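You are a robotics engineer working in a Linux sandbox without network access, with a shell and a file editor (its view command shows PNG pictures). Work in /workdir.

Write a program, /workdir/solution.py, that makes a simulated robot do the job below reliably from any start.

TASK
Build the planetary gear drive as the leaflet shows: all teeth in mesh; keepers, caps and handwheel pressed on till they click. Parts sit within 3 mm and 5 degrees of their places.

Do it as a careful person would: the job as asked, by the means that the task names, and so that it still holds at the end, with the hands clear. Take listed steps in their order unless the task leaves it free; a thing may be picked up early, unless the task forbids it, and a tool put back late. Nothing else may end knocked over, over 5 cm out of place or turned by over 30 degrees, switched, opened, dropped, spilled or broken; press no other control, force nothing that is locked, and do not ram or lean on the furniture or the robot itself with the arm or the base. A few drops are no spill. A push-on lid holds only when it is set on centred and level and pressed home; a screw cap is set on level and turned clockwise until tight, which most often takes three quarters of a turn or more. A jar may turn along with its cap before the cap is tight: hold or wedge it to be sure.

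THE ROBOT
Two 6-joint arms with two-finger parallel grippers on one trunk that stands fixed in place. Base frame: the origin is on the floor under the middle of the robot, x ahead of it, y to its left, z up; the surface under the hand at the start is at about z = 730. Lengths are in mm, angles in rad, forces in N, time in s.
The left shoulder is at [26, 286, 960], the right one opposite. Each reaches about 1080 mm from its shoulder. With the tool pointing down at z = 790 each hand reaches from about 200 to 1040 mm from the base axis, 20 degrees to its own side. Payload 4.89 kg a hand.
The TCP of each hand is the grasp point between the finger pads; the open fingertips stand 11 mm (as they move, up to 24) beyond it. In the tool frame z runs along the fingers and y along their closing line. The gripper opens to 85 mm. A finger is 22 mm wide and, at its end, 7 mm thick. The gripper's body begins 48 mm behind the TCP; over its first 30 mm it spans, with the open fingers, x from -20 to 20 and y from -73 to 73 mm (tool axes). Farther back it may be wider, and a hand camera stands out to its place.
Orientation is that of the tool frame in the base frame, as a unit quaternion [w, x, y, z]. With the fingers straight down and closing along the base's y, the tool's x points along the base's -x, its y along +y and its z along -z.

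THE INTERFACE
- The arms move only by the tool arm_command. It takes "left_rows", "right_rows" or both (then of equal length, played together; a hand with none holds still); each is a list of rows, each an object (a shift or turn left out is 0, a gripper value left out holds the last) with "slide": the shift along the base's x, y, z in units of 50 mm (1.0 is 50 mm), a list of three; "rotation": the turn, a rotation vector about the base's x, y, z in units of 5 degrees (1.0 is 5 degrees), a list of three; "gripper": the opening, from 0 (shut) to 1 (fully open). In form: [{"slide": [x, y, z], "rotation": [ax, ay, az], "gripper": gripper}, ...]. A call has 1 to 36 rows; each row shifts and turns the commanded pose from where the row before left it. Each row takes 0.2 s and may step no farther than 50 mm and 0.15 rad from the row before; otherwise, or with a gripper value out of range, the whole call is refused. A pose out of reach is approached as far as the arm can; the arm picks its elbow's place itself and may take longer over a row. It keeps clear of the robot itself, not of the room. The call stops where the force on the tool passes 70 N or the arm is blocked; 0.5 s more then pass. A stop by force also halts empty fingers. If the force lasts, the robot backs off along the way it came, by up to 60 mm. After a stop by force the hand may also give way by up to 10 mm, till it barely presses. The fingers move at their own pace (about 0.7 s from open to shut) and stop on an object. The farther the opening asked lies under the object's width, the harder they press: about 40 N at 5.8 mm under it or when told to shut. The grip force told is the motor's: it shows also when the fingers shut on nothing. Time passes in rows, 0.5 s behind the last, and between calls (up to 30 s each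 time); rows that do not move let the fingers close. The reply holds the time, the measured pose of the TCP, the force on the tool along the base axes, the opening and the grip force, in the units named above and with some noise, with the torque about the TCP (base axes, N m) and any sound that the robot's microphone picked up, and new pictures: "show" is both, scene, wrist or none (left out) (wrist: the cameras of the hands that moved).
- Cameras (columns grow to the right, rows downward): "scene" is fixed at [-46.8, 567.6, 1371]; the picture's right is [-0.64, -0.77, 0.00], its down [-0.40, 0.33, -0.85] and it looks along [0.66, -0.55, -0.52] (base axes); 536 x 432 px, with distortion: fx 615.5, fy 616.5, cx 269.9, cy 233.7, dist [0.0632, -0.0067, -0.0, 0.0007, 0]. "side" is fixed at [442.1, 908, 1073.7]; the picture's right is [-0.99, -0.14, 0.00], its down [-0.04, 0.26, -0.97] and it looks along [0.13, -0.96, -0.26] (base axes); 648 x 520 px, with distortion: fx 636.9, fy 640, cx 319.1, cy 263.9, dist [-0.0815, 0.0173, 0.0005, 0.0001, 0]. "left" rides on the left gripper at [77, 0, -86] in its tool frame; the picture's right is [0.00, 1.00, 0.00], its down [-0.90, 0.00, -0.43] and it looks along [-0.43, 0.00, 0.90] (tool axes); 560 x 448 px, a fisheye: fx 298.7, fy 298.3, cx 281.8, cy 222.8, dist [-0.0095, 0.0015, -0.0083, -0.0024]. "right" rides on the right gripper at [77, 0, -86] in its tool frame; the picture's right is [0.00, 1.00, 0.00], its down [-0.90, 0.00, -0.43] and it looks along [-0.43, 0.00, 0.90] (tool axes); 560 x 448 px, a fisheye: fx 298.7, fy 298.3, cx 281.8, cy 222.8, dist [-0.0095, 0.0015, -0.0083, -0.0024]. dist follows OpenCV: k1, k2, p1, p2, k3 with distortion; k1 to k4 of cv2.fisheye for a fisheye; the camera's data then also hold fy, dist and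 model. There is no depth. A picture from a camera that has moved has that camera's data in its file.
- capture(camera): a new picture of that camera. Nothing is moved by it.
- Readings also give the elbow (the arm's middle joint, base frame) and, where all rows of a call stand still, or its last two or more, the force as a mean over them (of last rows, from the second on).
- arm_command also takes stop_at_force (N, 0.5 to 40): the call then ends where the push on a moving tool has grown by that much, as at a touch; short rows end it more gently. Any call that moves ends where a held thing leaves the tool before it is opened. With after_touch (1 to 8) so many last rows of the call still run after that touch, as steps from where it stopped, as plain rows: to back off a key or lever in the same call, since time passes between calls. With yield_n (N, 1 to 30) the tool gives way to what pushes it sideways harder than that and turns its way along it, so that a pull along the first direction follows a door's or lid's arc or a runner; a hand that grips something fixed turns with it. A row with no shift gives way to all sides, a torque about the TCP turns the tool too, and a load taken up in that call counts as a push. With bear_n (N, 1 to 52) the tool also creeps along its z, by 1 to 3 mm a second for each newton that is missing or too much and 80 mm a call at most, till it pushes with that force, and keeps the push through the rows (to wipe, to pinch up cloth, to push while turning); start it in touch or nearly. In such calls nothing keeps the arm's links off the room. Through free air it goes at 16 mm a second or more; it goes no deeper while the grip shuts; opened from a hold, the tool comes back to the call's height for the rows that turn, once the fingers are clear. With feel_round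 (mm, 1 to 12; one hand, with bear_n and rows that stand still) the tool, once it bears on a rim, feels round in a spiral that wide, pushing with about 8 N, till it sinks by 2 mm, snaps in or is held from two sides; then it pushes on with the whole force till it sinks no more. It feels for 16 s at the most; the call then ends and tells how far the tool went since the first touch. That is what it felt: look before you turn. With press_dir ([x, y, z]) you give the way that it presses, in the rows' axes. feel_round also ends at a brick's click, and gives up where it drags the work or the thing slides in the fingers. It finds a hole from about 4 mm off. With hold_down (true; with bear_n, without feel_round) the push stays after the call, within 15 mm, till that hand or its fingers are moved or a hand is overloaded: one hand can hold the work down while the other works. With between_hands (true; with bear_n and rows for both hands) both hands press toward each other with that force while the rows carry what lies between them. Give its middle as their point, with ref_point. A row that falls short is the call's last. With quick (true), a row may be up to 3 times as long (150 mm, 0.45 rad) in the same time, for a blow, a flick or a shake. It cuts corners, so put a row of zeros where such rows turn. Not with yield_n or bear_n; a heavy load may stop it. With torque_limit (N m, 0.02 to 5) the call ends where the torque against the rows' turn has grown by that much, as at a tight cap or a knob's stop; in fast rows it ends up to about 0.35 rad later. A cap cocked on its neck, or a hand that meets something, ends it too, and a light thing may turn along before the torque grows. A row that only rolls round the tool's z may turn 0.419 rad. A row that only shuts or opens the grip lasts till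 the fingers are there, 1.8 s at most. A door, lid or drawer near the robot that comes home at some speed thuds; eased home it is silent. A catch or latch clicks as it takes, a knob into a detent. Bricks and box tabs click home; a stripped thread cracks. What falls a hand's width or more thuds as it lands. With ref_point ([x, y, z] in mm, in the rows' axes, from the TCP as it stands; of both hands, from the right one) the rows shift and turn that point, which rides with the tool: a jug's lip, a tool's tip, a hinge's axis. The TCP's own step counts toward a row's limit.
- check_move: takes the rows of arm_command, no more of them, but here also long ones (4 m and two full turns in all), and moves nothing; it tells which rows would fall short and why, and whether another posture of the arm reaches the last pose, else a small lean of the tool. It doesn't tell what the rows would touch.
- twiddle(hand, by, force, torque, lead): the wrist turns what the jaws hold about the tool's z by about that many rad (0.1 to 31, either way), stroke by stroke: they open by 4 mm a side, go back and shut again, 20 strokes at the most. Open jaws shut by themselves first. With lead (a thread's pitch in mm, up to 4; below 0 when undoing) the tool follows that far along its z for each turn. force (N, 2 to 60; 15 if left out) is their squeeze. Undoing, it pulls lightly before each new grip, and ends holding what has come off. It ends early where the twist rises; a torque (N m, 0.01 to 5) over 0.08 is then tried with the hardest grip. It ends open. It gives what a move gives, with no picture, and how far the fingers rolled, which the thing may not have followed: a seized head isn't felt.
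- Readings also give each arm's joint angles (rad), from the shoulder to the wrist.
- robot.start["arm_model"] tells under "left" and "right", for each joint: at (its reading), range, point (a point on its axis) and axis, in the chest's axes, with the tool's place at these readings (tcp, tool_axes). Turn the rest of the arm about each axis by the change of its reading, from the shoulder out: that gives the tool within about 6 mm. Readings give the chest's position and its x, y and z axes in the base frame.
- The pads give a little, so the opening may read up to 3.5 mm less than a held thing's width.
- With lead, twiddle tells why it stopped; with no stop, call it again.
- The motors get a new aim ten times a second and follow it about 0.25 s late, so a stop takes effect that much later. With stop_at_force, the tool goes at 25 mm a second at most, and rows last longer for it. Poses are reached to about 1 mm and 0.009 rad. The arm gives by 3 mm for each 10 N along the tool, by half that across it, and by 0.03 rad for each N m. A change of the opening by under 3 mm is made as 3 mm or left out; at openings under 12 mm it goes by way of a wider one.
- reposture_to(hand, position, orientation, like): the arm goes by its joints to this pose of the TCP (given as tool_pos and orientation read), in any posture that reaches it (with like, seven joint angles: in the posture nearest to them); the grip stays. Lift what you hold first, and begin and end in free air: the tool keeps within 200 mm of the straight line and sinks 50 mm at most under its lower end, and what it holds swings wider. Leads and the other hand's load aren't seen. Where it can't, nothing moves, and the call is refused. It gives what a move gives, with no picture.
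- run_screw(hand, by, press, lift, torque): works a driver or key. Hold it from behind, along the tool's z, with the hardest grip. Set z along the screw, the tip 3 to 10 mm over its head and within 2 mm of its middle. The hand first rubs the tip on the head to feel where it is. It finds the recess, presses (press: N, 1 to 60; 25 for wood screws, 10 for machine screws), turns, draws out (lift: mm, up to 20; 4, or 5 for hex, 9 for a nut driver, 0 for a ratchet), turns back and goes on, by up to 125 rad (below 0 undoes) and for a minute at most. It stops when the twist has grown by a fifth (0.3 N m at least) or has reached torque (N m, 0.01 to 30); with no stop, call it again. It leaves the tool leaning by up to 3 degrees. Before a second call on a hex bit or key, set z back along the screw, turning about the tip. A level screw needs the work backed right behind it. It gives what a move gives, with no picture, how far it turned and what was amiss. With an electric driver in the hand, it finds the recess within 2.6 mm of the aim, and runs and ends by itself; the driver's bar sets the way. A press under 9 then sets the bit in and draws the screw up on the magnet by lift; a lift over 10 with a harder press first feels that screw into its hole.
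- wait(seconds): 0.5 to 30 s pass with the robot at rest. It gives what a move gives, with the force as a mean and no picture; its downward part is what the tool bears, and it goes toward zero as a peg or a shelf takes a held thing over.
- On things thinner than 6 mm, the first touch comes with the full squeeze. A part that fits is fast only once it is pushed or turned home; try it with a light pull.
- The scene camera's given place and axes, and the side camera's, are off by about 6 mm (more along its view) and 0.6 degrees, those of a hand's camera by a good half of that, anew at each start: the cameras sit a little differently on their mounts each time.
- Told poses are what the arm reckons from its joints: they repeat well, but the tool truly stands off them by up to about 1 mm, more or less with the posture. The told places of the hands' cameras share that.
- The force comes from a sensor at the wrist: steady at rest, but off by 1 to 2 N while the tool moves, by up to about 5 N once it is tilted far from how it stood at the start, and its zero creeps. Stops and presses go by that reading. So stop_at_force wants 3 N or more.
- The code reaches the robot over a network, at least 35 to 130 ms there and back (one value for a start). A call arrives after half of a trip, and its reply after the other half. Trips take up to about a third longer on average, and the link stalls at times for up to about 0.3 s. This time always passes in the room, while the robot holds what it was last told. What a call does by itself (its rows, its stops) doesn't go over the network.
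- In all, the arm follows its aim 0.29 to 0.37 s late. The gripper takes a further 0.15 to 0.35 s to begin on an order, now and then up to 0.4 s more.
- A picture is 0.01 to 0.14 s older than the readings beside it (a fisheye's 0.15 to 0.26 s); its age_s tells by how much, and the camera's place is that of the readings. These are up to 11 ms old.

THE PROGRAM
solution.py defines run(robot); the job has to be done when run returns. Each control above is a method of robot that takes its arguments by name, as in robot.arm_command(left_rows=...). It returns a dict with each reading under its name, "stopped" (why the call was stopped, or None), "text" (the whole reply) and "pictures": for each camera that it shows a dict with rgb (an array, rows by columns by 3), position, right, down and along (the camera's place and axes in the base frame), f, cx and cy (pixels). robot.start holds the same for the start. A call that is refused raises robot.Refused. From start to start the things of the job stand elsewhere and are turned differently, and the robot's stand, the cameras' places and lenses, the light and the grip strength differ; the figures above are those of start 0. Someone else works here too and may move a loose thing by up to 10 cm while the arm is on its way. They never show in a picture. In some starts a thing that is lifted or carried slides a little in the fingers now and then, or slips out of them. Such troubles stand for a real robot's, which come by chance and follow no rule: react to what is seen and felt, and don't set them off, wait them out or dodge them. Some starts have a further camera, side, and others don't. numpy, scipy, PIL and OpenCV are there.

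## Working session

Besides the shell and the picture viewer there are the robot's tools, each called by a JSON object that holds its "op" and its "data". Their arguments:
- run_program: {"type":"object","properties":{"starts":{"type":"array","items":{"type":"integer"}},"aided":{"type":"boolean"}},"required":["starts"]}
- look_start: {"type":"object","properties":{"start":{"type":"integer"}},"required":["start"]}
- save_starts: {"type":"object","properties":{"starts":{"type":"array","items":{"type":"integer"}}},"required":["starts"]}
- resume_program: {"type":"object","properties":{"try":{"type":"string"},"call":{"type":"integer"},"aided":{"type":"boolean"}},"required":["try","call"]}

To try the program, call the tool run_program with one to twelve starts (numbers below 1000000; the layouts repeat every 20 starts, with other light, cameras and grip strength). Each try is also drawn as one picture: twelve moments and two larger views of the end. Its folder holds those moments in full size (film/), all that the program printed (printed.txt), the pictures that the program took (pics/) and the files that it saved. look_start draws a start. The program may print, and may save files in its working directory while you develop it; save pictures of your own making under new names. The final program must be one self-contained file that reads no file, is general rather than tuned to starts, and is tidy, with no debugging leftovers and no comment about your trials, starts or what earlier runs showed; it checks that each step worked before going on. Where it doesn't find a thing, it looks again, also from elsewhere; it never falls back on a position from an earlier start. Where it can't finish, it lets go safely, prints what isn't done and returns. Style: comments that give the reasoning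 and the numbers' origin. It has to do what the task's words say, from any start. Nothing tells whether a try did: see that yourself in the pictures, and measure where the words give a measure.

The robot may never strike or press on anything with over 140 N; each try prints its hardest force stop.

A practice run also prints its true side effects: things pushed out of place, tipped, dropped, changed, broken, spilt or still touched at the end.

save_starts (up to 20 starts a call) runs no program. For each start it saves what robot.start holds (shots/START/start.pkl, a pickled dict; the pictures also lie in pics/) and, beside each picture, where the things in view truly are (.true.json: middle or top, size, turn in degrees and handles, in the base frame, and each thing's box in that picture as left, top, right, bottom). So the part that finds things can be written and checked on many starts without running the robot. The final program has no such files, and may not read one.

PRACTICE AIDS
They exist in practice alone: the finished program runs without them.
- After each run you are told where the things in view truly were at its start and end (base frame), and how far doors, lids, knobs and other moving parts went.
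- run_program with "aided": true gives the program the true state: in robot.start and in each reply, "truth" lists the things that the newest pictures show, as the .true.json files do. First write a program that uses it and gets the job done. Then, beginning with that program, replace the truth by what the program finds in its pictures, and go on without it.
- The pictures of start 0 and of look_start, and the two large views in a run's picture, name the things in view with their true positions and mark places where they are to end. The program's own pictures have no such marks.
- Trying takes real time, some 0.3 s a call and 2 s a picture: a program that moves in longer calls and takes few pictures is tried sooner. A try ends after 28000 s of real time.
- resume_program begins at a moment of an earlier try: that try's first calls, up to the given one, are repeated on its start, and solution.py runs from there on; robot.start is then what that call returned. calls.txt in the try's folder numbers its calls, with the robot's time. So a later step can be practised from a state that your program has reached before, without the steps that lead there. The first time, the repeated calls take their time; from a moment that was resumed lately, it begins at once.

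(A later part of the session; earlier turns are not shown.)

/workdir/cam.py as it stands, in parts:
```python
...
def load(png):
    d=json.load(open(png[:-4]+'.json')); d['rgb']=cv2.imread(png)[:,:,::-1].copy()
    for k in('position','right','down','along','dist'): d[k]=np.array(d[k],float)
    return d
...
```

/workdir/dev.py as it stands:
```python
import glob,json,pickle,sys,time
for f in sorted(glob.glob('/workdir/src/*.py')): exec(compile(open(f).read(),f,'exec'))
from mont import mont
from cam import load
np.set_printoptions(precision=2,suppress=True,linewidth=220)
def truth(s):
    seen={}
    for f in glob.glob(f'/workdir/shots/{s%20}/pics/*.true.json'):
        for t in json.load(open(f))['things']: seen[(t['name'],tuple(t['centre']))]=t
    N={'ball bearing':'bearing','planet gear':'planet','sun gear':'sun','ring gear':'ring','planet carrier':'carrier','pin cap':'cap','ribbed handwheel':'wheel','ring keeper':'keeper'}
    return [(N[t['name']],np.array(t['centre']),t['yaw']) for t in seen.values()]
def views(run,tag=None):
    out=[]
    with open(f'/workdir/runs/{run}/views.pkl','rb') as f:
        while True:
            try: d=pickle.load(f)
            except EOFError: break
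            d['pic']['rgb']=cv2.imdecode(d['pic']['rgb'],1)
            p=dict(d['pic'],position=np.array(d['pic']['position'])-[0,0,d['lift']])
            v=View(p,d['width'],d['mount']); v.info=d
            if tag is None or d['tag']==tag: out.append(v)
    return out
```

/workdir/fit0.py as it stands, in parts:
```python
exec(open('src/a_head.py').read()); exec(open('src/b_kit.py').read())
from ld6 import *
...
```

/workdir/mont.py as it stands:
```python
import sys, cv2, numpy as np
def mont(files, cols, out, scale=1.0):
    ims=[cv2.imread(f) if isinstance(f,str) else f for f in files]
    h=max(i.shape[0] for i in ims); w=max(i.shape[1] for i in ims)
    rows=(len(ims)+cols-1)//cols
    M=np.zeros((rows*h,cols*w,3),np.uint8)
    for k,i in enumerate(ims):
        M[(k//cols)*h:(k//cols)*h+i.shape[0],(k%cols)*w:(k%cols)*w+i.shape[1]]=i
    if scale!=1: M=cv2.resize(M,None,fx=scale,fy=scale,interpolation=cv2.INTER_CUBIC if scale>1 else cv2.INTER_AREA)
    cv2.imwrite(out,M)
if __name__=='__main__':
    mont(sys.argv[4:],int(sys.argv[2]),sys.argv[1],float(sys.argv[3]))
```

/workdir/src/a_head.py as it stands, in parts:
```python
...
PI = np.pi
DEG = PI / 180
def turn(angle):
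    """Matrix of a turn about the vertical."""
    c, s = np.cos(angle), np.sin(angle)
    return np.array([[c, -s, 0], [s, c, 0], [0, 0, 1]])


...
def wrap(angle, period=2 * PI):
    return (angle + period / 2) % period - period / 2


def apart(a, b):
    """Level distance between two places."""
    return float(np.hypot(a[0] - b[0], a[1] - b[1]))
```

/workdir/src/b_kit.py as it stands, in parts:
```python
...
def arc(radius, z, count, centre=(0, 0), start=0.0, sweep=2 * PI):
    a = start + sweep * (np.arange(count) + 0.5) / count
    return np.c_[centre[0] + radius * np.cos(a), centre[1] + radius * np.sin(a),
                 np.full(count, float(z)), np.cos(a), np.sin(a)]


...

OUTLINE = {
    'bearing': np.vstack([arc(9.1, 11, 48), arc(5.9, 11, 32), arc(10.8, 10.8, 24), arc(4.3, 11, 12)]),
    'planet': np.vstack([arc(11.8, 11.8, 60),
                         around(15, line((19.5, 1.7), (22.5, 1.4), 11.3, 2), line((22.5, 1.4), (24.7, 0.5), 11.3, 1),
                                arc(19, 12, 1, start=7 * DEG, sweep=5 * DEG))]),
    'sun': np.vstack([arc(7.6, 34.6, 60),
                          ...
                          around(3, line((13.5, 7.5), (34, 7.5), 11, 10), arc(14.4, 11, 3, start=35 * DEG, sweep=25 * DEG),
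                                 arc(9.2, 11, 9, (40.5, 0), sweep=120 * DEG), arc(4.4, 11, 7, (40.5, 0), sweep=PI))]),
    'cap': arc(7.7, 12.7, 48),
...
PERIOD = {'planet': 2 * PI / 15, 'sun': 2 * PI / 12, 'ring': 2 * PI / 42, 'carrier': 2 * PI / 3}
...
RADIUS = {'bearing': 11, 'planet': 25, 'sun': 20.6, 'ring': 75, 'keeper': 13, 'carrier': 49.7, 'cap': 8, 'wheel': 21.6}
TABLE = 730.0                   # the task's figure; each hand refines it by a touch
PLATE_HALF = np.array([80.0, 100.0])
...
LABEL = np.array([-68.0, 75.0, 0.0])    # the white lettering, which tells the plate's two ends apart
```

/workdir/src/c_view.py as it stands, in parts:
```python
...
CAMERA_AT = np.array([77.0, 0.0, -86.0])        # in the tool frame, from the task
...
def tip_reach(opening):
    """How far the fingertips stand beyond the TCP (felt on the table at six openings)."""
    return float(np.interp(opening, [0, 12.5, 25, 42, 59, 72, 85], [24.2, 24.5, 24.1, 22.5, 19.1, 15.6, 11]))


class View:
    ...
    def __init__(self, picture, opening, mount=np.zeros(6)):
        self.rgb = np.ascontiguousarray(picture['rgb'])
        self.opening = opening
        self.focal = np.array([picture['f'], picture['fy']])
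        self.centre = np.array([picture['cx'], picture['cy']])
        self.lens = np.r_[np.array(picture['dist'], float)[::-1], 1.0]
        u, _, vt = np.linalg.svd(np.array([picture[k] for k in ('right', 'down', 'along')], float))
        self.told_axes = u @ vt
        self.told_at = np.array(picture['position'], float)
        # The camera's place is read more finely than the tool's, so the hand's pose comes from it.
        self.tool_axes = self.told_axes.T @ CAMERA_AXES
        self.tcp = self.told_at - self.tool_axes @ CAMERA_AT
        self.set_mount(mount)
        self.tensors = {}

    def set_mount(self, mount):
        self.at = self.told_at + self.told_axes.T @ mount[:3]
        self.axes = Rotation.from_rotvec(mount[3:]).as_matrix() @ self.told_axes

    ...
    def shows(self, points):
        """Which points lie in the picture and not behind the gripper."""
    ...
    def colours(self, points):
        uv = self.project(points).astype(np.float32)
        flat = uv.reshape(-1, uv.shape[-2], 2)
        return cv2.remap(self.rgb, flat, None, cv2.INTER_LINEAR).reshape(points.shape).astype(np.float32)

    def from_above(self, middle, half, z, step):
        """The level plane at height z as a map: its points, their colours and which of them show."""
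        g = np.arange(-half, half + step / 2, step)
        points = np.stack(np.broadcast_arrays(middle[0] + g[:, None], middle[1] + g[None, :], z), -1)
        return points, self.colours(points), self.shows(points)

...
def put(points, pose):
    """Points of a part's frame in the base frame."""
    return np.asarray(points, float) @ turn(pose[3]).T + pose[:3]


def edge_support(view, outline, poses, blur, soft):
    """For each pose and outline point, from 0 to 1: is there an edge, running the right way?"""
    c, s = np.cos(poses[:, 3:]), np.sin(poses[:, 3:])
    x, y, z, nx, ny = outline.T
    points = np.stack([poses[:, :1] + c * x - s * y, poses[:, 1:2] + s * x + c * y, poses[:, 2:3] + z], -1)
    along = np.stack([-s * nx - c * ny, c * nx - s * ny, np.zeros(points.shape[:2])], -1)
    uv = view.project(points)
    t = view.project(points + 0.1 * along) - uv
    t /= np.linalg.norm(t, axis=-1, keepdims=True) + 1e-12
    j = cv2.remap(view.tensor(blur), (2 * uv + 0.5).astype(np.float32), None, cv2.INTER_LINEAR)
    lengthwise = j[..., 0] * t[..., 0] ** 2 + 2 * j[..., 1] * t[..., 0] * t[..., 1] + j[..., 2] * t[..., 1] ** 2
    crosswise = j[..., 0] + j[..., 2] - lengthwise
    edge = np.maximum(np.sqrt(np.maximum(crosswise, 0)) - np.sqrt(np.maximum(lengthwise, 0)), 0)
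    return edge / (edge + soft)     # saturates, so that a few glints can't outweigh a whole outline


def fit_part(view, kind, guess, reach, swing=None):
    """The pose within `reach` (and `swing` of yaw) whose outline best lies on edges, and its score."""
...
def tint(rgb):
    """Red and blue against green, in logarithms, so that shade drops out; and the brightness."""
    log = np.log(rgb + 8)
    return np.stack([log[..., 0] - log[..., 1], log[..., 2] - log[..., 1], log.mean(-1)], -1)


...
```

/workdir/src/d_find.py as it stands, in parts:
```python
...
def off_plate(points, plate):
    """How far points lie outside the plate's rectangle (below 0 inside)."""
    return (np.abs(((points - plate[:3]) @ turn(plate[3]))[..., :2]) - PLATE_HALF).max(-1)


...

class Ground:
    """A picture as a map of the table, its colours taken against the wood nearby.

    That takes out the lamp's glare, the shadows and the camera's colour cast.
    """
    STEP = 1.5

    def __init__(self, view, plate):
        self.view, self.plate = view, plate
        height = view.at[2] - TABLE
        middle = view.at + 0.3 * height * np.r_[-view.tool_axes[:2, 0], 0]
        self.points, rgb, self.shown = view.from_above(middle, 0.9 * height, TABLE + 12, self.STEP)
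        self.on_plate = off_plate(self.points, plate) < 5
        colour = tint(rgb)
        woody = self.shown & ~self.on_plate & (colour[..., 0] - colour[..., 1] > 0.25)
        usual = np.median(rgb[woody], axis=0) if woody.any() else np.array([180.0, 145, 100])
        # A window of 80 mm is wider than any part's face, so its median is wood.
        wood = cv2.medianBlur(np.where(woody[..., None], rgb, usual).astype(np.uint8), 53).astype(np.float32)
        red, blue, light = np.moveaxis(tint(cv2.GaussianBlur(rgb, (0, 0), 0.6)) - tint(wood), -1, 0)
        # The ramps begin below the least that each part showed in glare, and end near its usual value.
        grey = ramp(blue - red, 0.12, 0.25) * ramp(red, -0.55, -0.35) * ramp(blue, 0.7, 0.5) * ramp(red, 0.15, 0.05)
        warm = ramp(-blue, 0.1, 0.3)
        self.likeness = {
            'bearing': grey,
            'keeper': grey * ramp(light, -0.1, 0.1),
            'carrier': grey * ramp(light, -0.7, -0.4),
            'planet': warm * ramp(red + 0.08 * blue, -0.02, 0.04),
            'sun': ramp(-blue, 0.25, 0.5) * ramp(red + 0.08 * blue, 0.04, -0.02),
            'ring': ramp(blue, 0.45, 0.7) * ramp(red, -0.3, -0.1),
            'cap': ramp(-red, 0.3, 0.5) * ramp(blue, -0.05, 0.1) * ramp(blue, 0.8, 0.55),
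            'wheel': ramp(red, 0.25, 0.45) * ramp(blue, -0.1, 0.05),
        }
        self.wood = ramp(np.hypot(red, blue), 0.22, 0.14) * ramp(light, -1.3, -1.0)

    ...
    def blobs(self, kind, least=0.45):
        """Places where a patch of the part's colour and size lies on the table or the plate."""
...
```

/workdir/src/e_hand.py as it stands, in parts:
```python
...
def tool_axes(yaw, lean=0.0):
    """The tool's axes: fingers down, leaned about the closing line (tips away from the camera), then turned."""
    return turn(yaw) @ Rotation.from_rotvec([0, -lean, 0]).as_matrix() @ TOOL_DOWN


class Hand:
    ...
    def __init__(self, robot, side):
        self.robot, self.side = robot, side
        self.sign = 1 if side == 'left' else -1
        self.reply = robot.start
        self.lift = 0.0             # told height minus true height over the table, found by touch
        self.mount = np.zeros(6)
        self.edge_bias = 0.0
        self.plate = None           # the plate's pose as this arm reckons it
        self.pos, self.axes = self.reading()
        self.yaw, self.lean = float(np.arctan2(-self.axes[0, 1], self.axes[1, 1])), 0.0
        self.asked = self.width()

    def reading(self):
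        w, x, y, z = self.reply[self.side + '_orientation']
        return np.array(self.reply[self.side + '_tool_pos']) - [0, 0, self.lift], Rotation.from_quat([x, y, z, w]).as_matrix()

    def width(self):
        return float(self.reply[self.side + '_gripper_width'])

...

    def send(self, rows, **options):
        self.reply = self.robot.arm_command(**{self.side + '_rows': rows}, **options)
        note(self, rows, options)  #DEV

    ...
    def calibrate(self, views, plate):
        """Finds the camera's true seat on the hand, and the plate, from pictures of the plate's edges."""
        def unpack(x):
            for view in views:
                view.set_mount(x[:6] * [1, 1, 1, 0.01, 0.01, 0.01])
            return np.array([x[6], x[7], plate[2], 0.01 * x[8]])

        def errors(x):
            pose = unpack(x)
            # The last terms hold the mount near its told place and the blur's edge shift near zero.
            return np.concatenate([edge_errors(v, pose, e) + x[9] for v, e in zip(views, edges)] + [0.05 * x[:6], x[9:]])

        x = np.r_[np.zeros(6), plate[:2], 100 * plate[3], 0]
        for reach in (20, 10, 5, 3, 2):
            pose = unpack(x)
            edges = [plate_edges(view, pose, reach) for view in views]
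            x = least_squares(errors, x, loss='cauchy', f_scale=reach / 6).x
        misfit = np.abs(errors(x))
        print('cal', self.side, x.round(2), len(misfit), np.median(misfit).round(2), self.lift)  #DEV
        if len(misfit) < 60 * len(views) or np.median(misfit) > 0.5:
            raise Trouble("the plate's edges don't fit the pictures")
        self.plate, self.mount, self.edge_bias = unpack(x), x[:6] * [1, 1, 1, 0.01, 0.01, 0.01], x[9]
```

View /workdir/v/a.png

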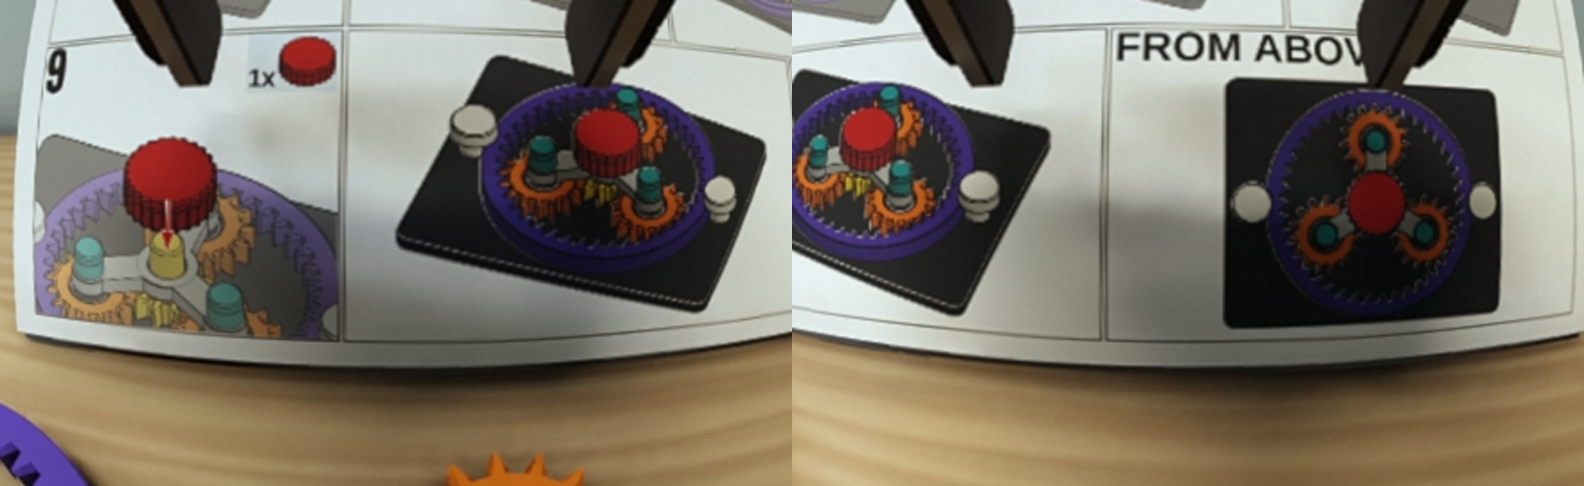

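```bash
cd /workdir && cat > t_mos.py <<'E'
from dev import *
ims=[];ims2=[]
for run in sys.argv[1:]:
    V=views(run,'survey')[:12]; plate=V[0].info['plate']
    n=301; W=np.zeros((n,n)); S=np.zeros((n,n)); 
    for i,v in enumerate(V):
        G=Ground(v,v.info['plate'])
        k=np.round((G.points[G.shown][:,:2]-plate[:2])/4+150).astype(int); ok=((k>=0)&(k<n)).all(1)
        np.add.at(W,tuple(k[ok].T),G.wood[G.shown][ok]); np.add.at(S,tuple(k[ok].T),1)
        if i==6: ims2.append(cv2.resize(np.dstack([(G.wood*G.shown*200+~G.shown*100).astype(np.uint8)]*3)[::-1,::-1],(450,450)))
    m=np.where(S>0,W/np.maximum(S,1)*255,100).astype(np.uint8)
    ims.append(cv2.resize(np.dstack([m]*3)[::-1,::-1],(450,450)))
mont(ims+ims2,4,'v/a.png')
E
python3 t_mos.py 007_start2 007_start6 007_start8 007_start15
```

```text
(no output)
```

View /workdir/v/a.png

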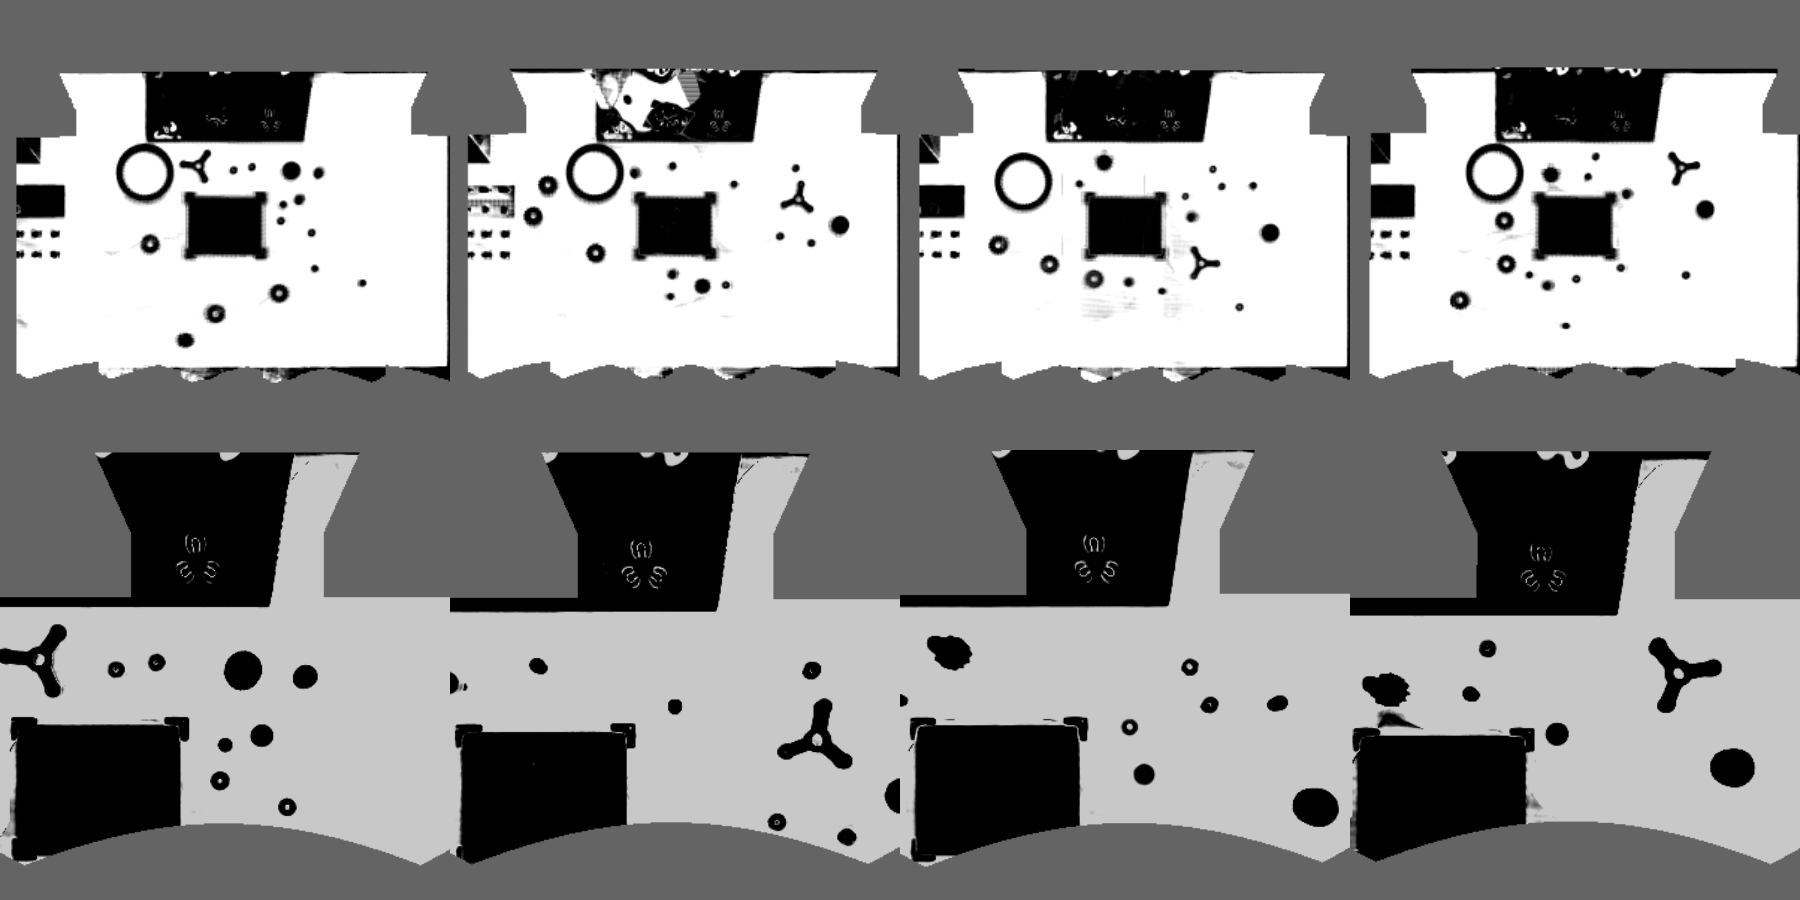

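```bash
cd /workdir && cat > t_w.py <<'E'
from dev import *
for run in sys.argv[1:]:
    s=int(run.split('start')[1]); T=truth(s)
    V=views(run,'survey')[:12]
    for i in (0,1,5,6,7,11):
        v=V[i]; plate=v.info['plate']
        pts,rgb,sh=v.from_above(v.at+[90,0,0],270,742,3)
        c=tint(rgb); w=c[...,0]-c[...,1]; rel=pts-plate[:3]
        paper=sh&(rel[...,0]>240)&(abs(rel[...,1])<200)&(c[...,2]>np.median(c[...,2][sh]))
        wood=sh&(rel[...,0]<220)&(off_plate(pts,plate)>20)&(rel[...,1]<400)&(rel[...,1]>-540)
        for k,p,_ in T: wood&=np.hypot(*(pts-p)[...,:2].T).T>RADIUS[k]+25
        m=sh&(off_plate(pts,plate)>5)
        print(s,i,'all50,70',np.percentile(w[m],[50,70]),'wood',np.percentile(w[wood],[0.5,5,50]),'paper',np.percentile(w[paper],[50,90]) if paper.sum()>50 else '')
E
python3 t_w.py 007_start2 007_start6 007_start8 007_start15
```

```text
2 0 all50,70 [0.39 0.54] wood [0.26 0.28 0.41] paper [0.06 0.11]
2 1 all50,70 [0.44 0.52] wood [0.25 0.28 0.41] paper 
2 5 all50,70 [0.43 0.49] wood [0.29 0.31 0.41] paper [0.09 0.1 ]
2 6 all50,70 [0.57 0.61] wood [0.46 0.52 0.6 ] paper [0.13 0.17]
2 7 all50,70 [0.59 0.62] wood [0.28 0.42 0.58] paper 
2 11 all50,70 [0.59 0.63] wood [0.39 0.43 0.57] paper 
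6 0 all50,70 [0.64 0.78] wood [0.49 0.52 0.79] paper [0.31 0.37]
6 1 all50,70 [0.68 0.77] wood [0.42 0.5  0.66] paper [0.29 0.67]
6 5 all50,70 [0.67 0.74] wood [0.51 0.54 0.66] paper [0.33 0.36]
6 6 all50,70 [0.6  0.64] wood [0.46 0.5  0.61] paper [0.16 0.22]
6 7 all50,70 [0.61 0.64] wood [0.36 0.45 0.61] paper 
6 11 all50,70 [0.62 0.66] wood [0.38 0.42 0.6 ] paper 
8 0 all50,70 [0.37 0.45] wood [0.25 0.27 0.45] paper [0.08 0.11]
8 1 all50,70 [0.39 0.45] wood [0.22 0.25 0.38] paper 
8 5 all50,70 [0.39 0.44] wood [0.26 0.28 0.39] paper [0.1  0.11]
8 6 all50,70 [0.4  0.45] wood [0.28 0.32 0.42] paper [0.04 0.06]
8 7 all50,70 [0.41 0.44] wood [0.15 0.22 0.42] paper 
8 11 all50,70 [0.42 0.46] wood [0.19 0.26 0.4 ] paper 
15 0 all50,70 [0.5  0.61] wood [0.36 0.39 0.61] paper [0.15 0.18]
15 1 all50,70 [0.54 0.6 ] wood [0.35 0.38 0.55] paper [0.14 0.26]
15 5 all50,70 [0.52 0.58] wood [0.37 0.39 0.5 ] paper [0.15 0.18]
15 6 all50,70 [0.57 0.62] wood [0.42 0.47 0.58] paper [0.13 0.16]
15 7 all50,70 [0.59 0.62] wood [0.4  0.45 0.59] paper [0.12 0.14]
15 11 all50,70 [0.58 0.63] wood [0.39 0.42 0.56] paper 
```

```bash
cd /workdir && python3 - <<'E'
import re
p='src/d_find.py'; s=open(p).read()
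s=s.replace("""        colour = tint(rgb)
        woody = self.shown & ~self.on_plate & (colour[..., 0] - colour[..., 1] > 0.25)
        usual = np.median(rgb[woody], axis=0) if woody.any() else np.array([180.0, 145, 100])
""","""        # Wood fills most of the view. Glare makes it up to 0.3 less warm, and white paper is 0.4 less so.
        warmth = tint(rgb) @ [1, -1, 0]
        woody = self.shown & ~self.on_plate
        woody &= warmth > np.percentile(warmth[woody], 70) - 0.33
        usual = np.median(rgb[woody], axis=0)
""")
s=s.replace('''class Ground:
''','''class Part:
    def __init__(self, kind, pose, quality=0.0):
        self.kind, self.pose, self.quality = kind, np.array(pose, float), quality

    def outline(self):
        return put(OUTLINE[self.kind][:, :3], self.pose)

    def outside(self, points):
        """How far points lie outside the part's footprint (below 0 inside)."""
        x, y = points[..., 0] - self.pose[0], points[..., 1] - self.pose[1]
        r = np.hypot(x, y)
        if self.kind == 'ring':
            return np.abs(r - 67.7) - 7.3
        if self.kind == 'carrier':
            a = wrap(np.arctan2(y, x) - self.pose[3], PERIOD['carrier'])
            return np.minimum(r - 14.4, np.hypot(np.maximum(r * np.cos(a) - ORBIT, 0), r * np.sin(a)) - 9.2)
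        return r - RADIUS[self.kind]


def distinct(parts):
    """One part for each place. The carrier's ends and the keepers pass for bearings, so the larger kind wins."""
    kept = []
    for part in sorted(parts, key=lambda p: (-RADIUS[p.kind], -p.quality)):
        if not any(other.outside(part.pose) < 4 or (other.kind == part.kind and apart(other.pose, part.pose) < RADIUS[part.kind])
                   for other in kept):
            kept.append(part)
    return kept


class Ground:
''')
s=s.rstrip()+'''

    def parts(self):
        """The parts that show: patches of the right colour whose outline also lies on edges."""
        found = []
        for kind in OUTLINE:
            for guess, colour in self.blobs(kind):
                pose, edges = fit_part(self.view, kind, guess, 3, 8 * DEG if kind == 'carrier' else None)
                steep = (self.view.at[2] - TABLE) / np.linalg.norm(self.view.at - pose[:3])
                if edges > LEAST_EDGES[kind]:
                    found.append(Part(kind, pose, colour * edges * steep))
        return distinct(found)


'''
open(p,'w').write(s)
p='src/b_kit.py'; s=open(p).read()
s=s.replace("OUTLINE = {","ORBIT = 40.5                    # from the plate's middle to the three tall pins\nOUTLINE = {")
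s=s.replace("(40.5, 0)","(ORBIT, 0)")
s=s.replace("TABLE = 730.0","""# The least edge score that counts as the part. It is higher where other grey things come close.
LEAST_EDGES = {'bearing': 0.38, 'planet': 0.35, 'sun': 0.3, 'ring': 0.3, 'keeper': 0.6, 'carrier': 0.52, 'cap': 0.35, 'wheel': 0.35}
TABLE = 730.0""")
open(p,'w').write(s)
E
cat > src/f_bench.py <<'E'
# ---------------------------------------------------------------------------------------------
# What is known of the table
# ---------------------------------------------------------------------------------------------

class Bench:
    """The loose parts, and the big things (leaflet, wall, another kit) that the hands must not meet."""
    CELL, CELLS = 4.0, 401
    STEEP = 1.9                 # the leaflet leans back: it rises by this much for each mm from its foot

    def __init__(self, plate):
        self.plate = plate
        self.loose = []
        self.wood, self.looks = np.zeros((2, self.CELLS, self.CELLS))
        self.rise = np.zeros((self.CELLS, self.CELLS))
        self.near_big = np.zeros((self.CELLS, self.CELLS), bool)

    def cells(self, points):
        k = np.round((points[..., :2] - self.plate[:2]) / self.CELL).astype(int) + self.CELLS // 2
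        return tuple(np.moveaxis(np.clip(k, 0, self.CELLS - 1), -1, 0))

    def take_in(self, ground):
        cells = self.cells(ground.points[ground.shown])
        np.add.at(self.wood, cells, np.maximum(ground.wood, off_plate(ground.points, self.plate) < 15)[ground.shown])
        np.add.at(self.looks, cells, 1)
        self.add(ground.parts())

    def add(self, parts):
        """Notes sightings; those on a big thing are prints on the leaflet. Returns the others."""
        parts = [p for p in parts if not self.near_big[self.cells(p.pose)]]
        self.loose = distinct(self.loose + parts)
        return parts

    def forget(self, place, within):
        self.loose = [p for p in self.loose if apart(p.pose, place) > within]

    def find_big_things(self):
        """Whatever is not wood and is wider than any loose part counts as rising like the leaflet."""
        covered = (self.wood < 0.6 * self.looks).astype(np.uint8)
        covered = cv2.morphologyEx(covered, cv2.MORPH_CLOSE, np.ones((3, 3)))
        big = cv2.morphologyEx(covered, cv2.MORPH_OPEN, np.ones((15, 15))) > 0
        big[:self.CELLS // 2 - 90] = False      # the floor beyond the table's near edge
        self.near_big = cv2.dilate(big.astype(np.uint8), np.ones((5, 5))) > 0
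        for k in range(1, self.CELLS):
            goes_on = big[k] | ((self.looks[k] == 0) & (self.rise[k - 1] > 0))
            self.rise[k] = np.where(goes_on, self.rise[k - 1] + self.STEEP * self.CELL, 0)
        self.rise = np.minimum(cv2.dilate(self.rise, np.ones((3, 3))), 280)     # the leaflet's height
        self.loose = [p for p in self.loose if not self.near_big[self.cells(p.pose)]]

    def headroom(self, points):
        """How far the lowest of the points stays above the big things."""
        rise = self.rise[self.cells(points)]
        return float(np.min(points[:, 2] - TABLE - rise, where=rise > 0, initial=100))


E
cat > t_det2.py <<'E'
from dev import *
ims=[]
for run in sys.argv[1:]:
    s=int(run.split('start')[1]); T=truth(s)
    V=views(run,'survey')[:12]; B=Bench(V[0].info['plate']); t0=time.time()
    for v in V: B.take_in(Ground(v,v.info['plate']))
    B.find_big_things(); hit=np.zeros(len(T)); fp=[]; q=[]
    for p in B.loose:
        d=[apart(p.pose,t[1]) if t[0]==p.kind else 999 for t in T]; k=np.argmin(d)
        if d[k]<(15 if p.kind=='carrier' else 4): hit[k]+=1; q.append(p.quality)
        else: fp.append((p.kind,(p.pose-B.plate)[:2].round(),round(p.quality,2)))
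    print(s,'missed',[T[k][0] for k in range(len(T)) if hit[k]!=1],'minq %.2f'%min(q),'FP',fp,'%.1fs'%(time.time()-t0))
    ims.append(np.dstack([B.rise*.9,B.near_big*80,255*B.wood/np.maximum(B.looks,1)]).astype(np.uint8)[::-1,::-1])
mont(ims,4,'v/a.png')
E
python3 t_det2.py 007_start2 007_start6 007_start8 007_start15
```

```text
2 missed ['cap'] minq 0.52 FP [('bearing', array([-80., 554.]), np.float64(0.25)), ('bearing', array([-27., 556.]), np.float64(0.22)), ('bearing', array([-116., -242.]), np.float64(0.21)), ('bearing', array([-27., 505.]), np.float64(0.2)), ('bearing', array([-80., 456.]), np.float64(0.2))] 12.7s
6 missed [] minq 0.47 FP [('bearing', array([-80., 453.]), np.float64(0.25)), ('bearing', array([-25., 503.]), np.float64(0.25))] 11.5s
8 missed [] minq 0.40 FP [('bearing', array([-79., 452.]), np.float64(0.27)), ('bearing', array([-27., 506.]), np.float64(0.25)), ('bearing', array([415., 434.]), np.float64(0.21)), ('cap', array([-182., -112.]), np.float64(0.35))] 14.3s
15 missed [] minq 0.50 FP [('bearing', array([-81., 452.]), np.float64(0.18))] 12.9s
```

View /workdir/v/a.png

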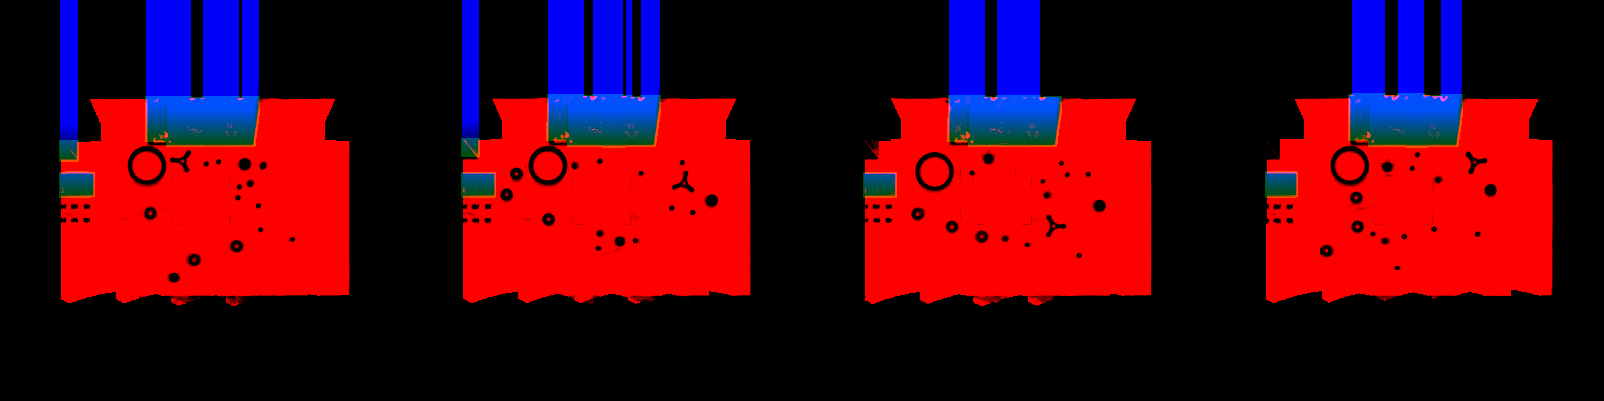

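```bash
cd /workdir && python3 - <<'E'
p='src/d_find.py'; s=open(p).read()
s=s.replace('''so the larger kind wins."""''','''so those two kinds go first."""''')
s=s.replace("key=lambda p: (-RADIUS[p.kind], -p.quality)","key=lambda p: (p.kind != 'carrier', p.kind != 'keeper', -p.quality)")
s=s.replace("""                if edges > LEAST_EDGES[kind]:
                    found.append(Part(kind, pose, colour * edges * steep))""","""                if edges > LEAST_EDGES[kind] and colour * edges * steep > 0.28:
                    found.append(Part(kind, pose, colour * edges * steep))""")
open(p,'w').write(s)
p='src/f_bench.py'; s=open(p).read()
a=s.index("        covered = (self.wood"); b=s.index("        for k in range(1, self.CELLS)")
s=s[:a]+'''        covered = cv2.morphologyEx((self.wood < 0.6 * self.looks).astype(np.uint8), cv2.MORPH_OPEN, np.ones((11, 11)))
        covered[self.cells(np.array([200.0, 0]))[0]::-1] = 0        # the robot's stand and the floor
        big = np.zeros_like(covered)
        for contour in cv2.findContours(covered, cv2.RETR_EXTERNAL, cv2.CHAIN_APPROX_SIMPLE)[0]:
            # A box round each, since the leaflet's orange prints pass for wood.
            cv2.fillConvexPoly(big, np.round(cv2.boxPoints(cv2.minAreaRect(contour))).astype(np.int32), 1)
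        self.near_big = cv2.dilate(big, np.ones((3, 3))) > 0
'''+s[b:]
s=s.replace("goes_on = big[k] |","goes_on = (big[k] > 0) |")
open(p,'w').write(s)
E
python3 t_det2.py 007_start2 007_start6 007_start8 007_start15; python3 -c "
from dev import *
for k,p,y in truth(8): print(k,p-[575,10,0])
print(views('007_start8','survey')[0].info['plate'])"
```

```text
2 missed [] minq 0.52 FP [] 12.7s
6 missed [] minq 0.47 FP [] 11.8s
8 missed [] minq 0.40 FP [('cap', array([-182., -112.]), np.float64(0.35))] 11.6s
15 missed [] minq 0.50 FP [] 12.8s
bearing [ -70. -308.  735.]
bearing [ 300. -236.  735.]
bearing [ 227. -162.  735.]
bearing [ 254. -259.  735.]
planet [ 46. 203. 736.]
planet [ 98. 341. 736.]
planet [  6.  84. 736.]
sun [319.  56. 747.]
ring [267. 273. 736.]
carrier [  48. -216.  735.]
cap [261. 122. 736.]
cap [ 256. -344.  736.]
cap [ -27. -100.  736.]
wheel [ 129. -389.  738.]
keeper [ 170. -179.  740.]
keeper [ -4. -12. 740.]
[725.1    9.67 738.    -0.  ]
```

View /workdir/v/a.png

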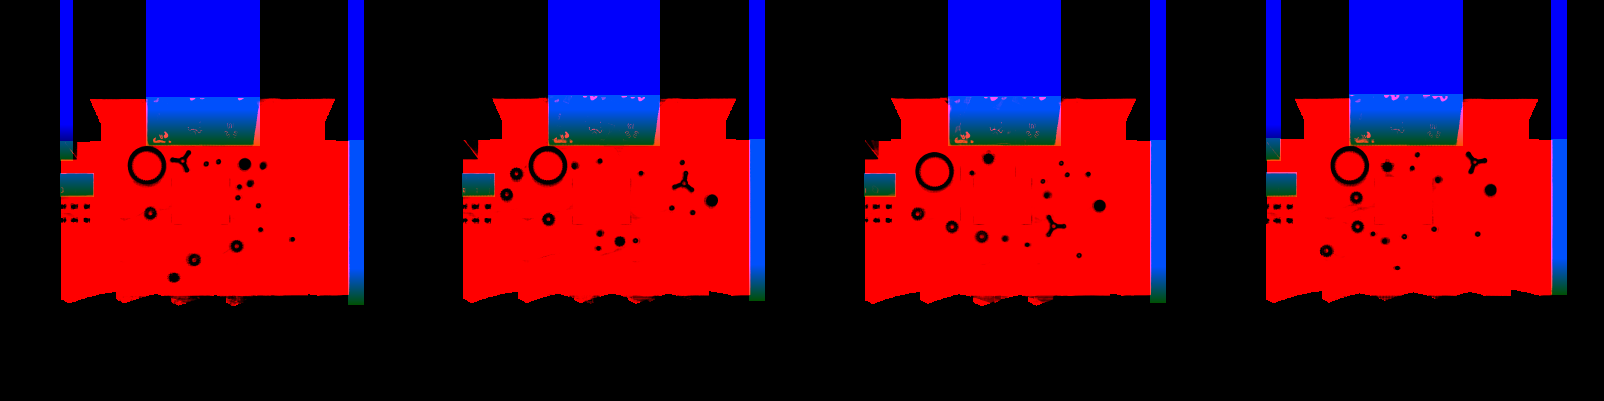

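```bash
cd /workdir && python3 - <<'E'
p='src/d_find.py'; s=open(p).read()
s=s.replace("other.outside(part.pose) < 4 or","other.outside(part.pose) < 7 or")
open(p,'w').write(s)

p='src/c_view.py'; s=open(p).read()
s=s.replace("""        self.set_mount(mount)
        self.tensors = {}
""","""        self.hand = np.r_[self.tcp, np.arctan2(-self.tool_axes[0, 1], self.tool_axes[1, 1])]
        self.set_mount(mount)
        self.tensors = {}
""")
s=s.replace('''def edge_support(''','''def compose(frame, pose):
    """A pose that is given in another pose's frame, in the base frame."""
    return np.r_[put(pose[:3], frame), frame[3] + pose[3]]


def relative(frame, pose):
    return np.r_[(pose[:3] - frame[:3]) @ turn(frame[3]), pose[3] - frame[3]]


def edge_support(''')
s=s.rstrip()+'''


def lettering(views, plate):
    """How much white print shows where the label is on a plate of this pose."""
    patch = put(LABEL + np.mgrid[-7:8, -18:19, :1].reshape(3, -1).T, plate)
    return np.median([np.std(view.colours(patch)[:, 1]) for view in views if view.shows(patch).all()] or [0])


'''
open(p,'w').write(s)

p='src/e_hand.py'; s=open(p).read()
s=s.replace("""        self.asked = self.width()

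""","""        self.asked = self.width()
        self.load = None            # the held part, its pose in the hand's frame
        self.parked = False

""",1)
s=s.replace('''    def send(self''','''    def stretch(self, pos):
        """How far the arm has to reach out for this place, as a share of what it can with the fingers down.

        The arm's base, its 817 mm of links and its wrist offsets of 100 and 127 mm are from the arm model.
        """
        out = np.sqrt(max(apart(pos, (60, 420 * self.sign)) ** 2 - 127 ** 2, 0)) - 100
        return float(np.hypot(out, pos[2] - 718) / 808)

    def hull(self, pos, yaw, opening):
        """Points on the outside of the fingers, the gripper's body, the wrist, the camera and the load."""
        corners = np.array([[11, opening / 2 + 7, -tip_reach(opening)], [14, opening / 2 + 25, 15], [20, 73, 48]])
        points = [corners * [a, b, 1] for a in (1, -1) for b in (1, -1)]
        points += [arc(45, 85, 8)[:, :3], arc(60, 140, 8)[:, :3], arc(30, 65, 8, (-CAMERA_AT[0], 0))[:, :3]]
        if self.load:
            points.append(self.load.outline()[::8] - [0, 0, 8])
        return put(np.vstack(points), np.r_[pos, yaw])

    def send(self''')
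s=s.replace("""        self.plate, self.mount, self.edge_bias = unpack(x), x[:6] * [1, 1, 1, 0.01, 0.01, 0.01], x[9]
""","""        self.plate, self.mount, self.edge_bias = unpack(x), x[:6] * [1, 1, 1, 0.01, 0.01, 0.01], x[9]
        self.plate = max((self.plate, self.plate + [0, 0, 0, PI]), key=lambda pose: lettering(views, pose))
""")
open(p,'w').write(s)
E
python3 -c "
from dev import *
for r in ('007_start2','007_start6','007_start8','007_start15'):
    V=views(r); 
    for side in ('left','right'):
        S=[v for v in V if v.info['side']==side and v.info['tag']=='survey'][0]
        C=[v for v in V if v.info['side']==side and v.info['tag']=='cal'][:7]
        for v in C: v.set_mount(S.info['mount'])
        p=S.info['plate']; print(lettering(C,p),lettering(C,p+[0,0,0,PI]))
r=pickle.load(open('shots/0/start.pkl','rb')); print(r.keys()); print(r['arm_model']['left'])
"; grep -h "stopped in" runs/007_start2/trace.txt | head -1
```

```text
35.32345 1.5622141
33.934834 1.6651329
32.628063 1.3807861
35.996098 2.3107204
32.412224 2.2620387
34.42021 3.3213716
34.291565 1.8503053
37.11972 2.70767
dict_keys(['stopped', 'text', 't', 'left_tool_pos', 'left_orientation', 'left_ft_force', 'left_moment', 'left_gripper_width', 'left_grip_force', 'left_joint angles', 'left_elbow', 'right_tool_pos', 'right_orientation', 'right_ft_force', 'right_moment', 'right_gripper_width', 'right_grip_force', 'right_joint angles', 'right_elbow', 'chest position', 'chest axes', 'pictures', 'arm_model'])
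{'at': [0.24801, 0.10071, 0.0, 1.68267, 1.78442, 1.57062, 0.24853], 'range': [[-2.96706, 2.96706], [-1.65806, 1.95477], [0.0, 0.0], [0.03491, 2.86234], [-1.15192, 4.76475], [-2.96706, 2.96706], [-3.05433, 3.05433]], 'point': [[60.0, 420.0, 0.0], [26.1, 286.2, 0.0], [26.1, 286.2, 0.0], [99.7, 402.7, 422.8], [471.1, 308.7, 340.1], [440.0, 185.5, 340.1], [537.0, 161.0, 240.2]], 'axis': [[0.0, 0.0, -1.0], [0.2455, 0.9694, 0.0], [0.0, 0.0, 0.0], [0.2455, 0.9694, 0.0], [-0.2455, -0.9694, 0.0], [0.9694, -0.2455, 0.001], [-0.0009, 0.0004, 1.0]], 'slides': [False, False, False, False, False, False, False], 'tcp': [537.1, 160.9, 98.2], 'tool_axes': [[-1.0, -0.0004, -0.0009], [-0.0004, 1.0, -0.0004], [0.0009, -0.0004, -1.0]]}
3 t7 l n14 {'stop_at_force': 4} pos[560.4 -43.5 761.5] yaw0 F[-0.3, -0.7, 0.9] M[0.11, -0.01, 0.03] w30.4 g0 stopped in row 10 (left hand): the force on the tool changed by as much as was asked; the commanded pose now lies on the row's line, as far along as the tool got
```

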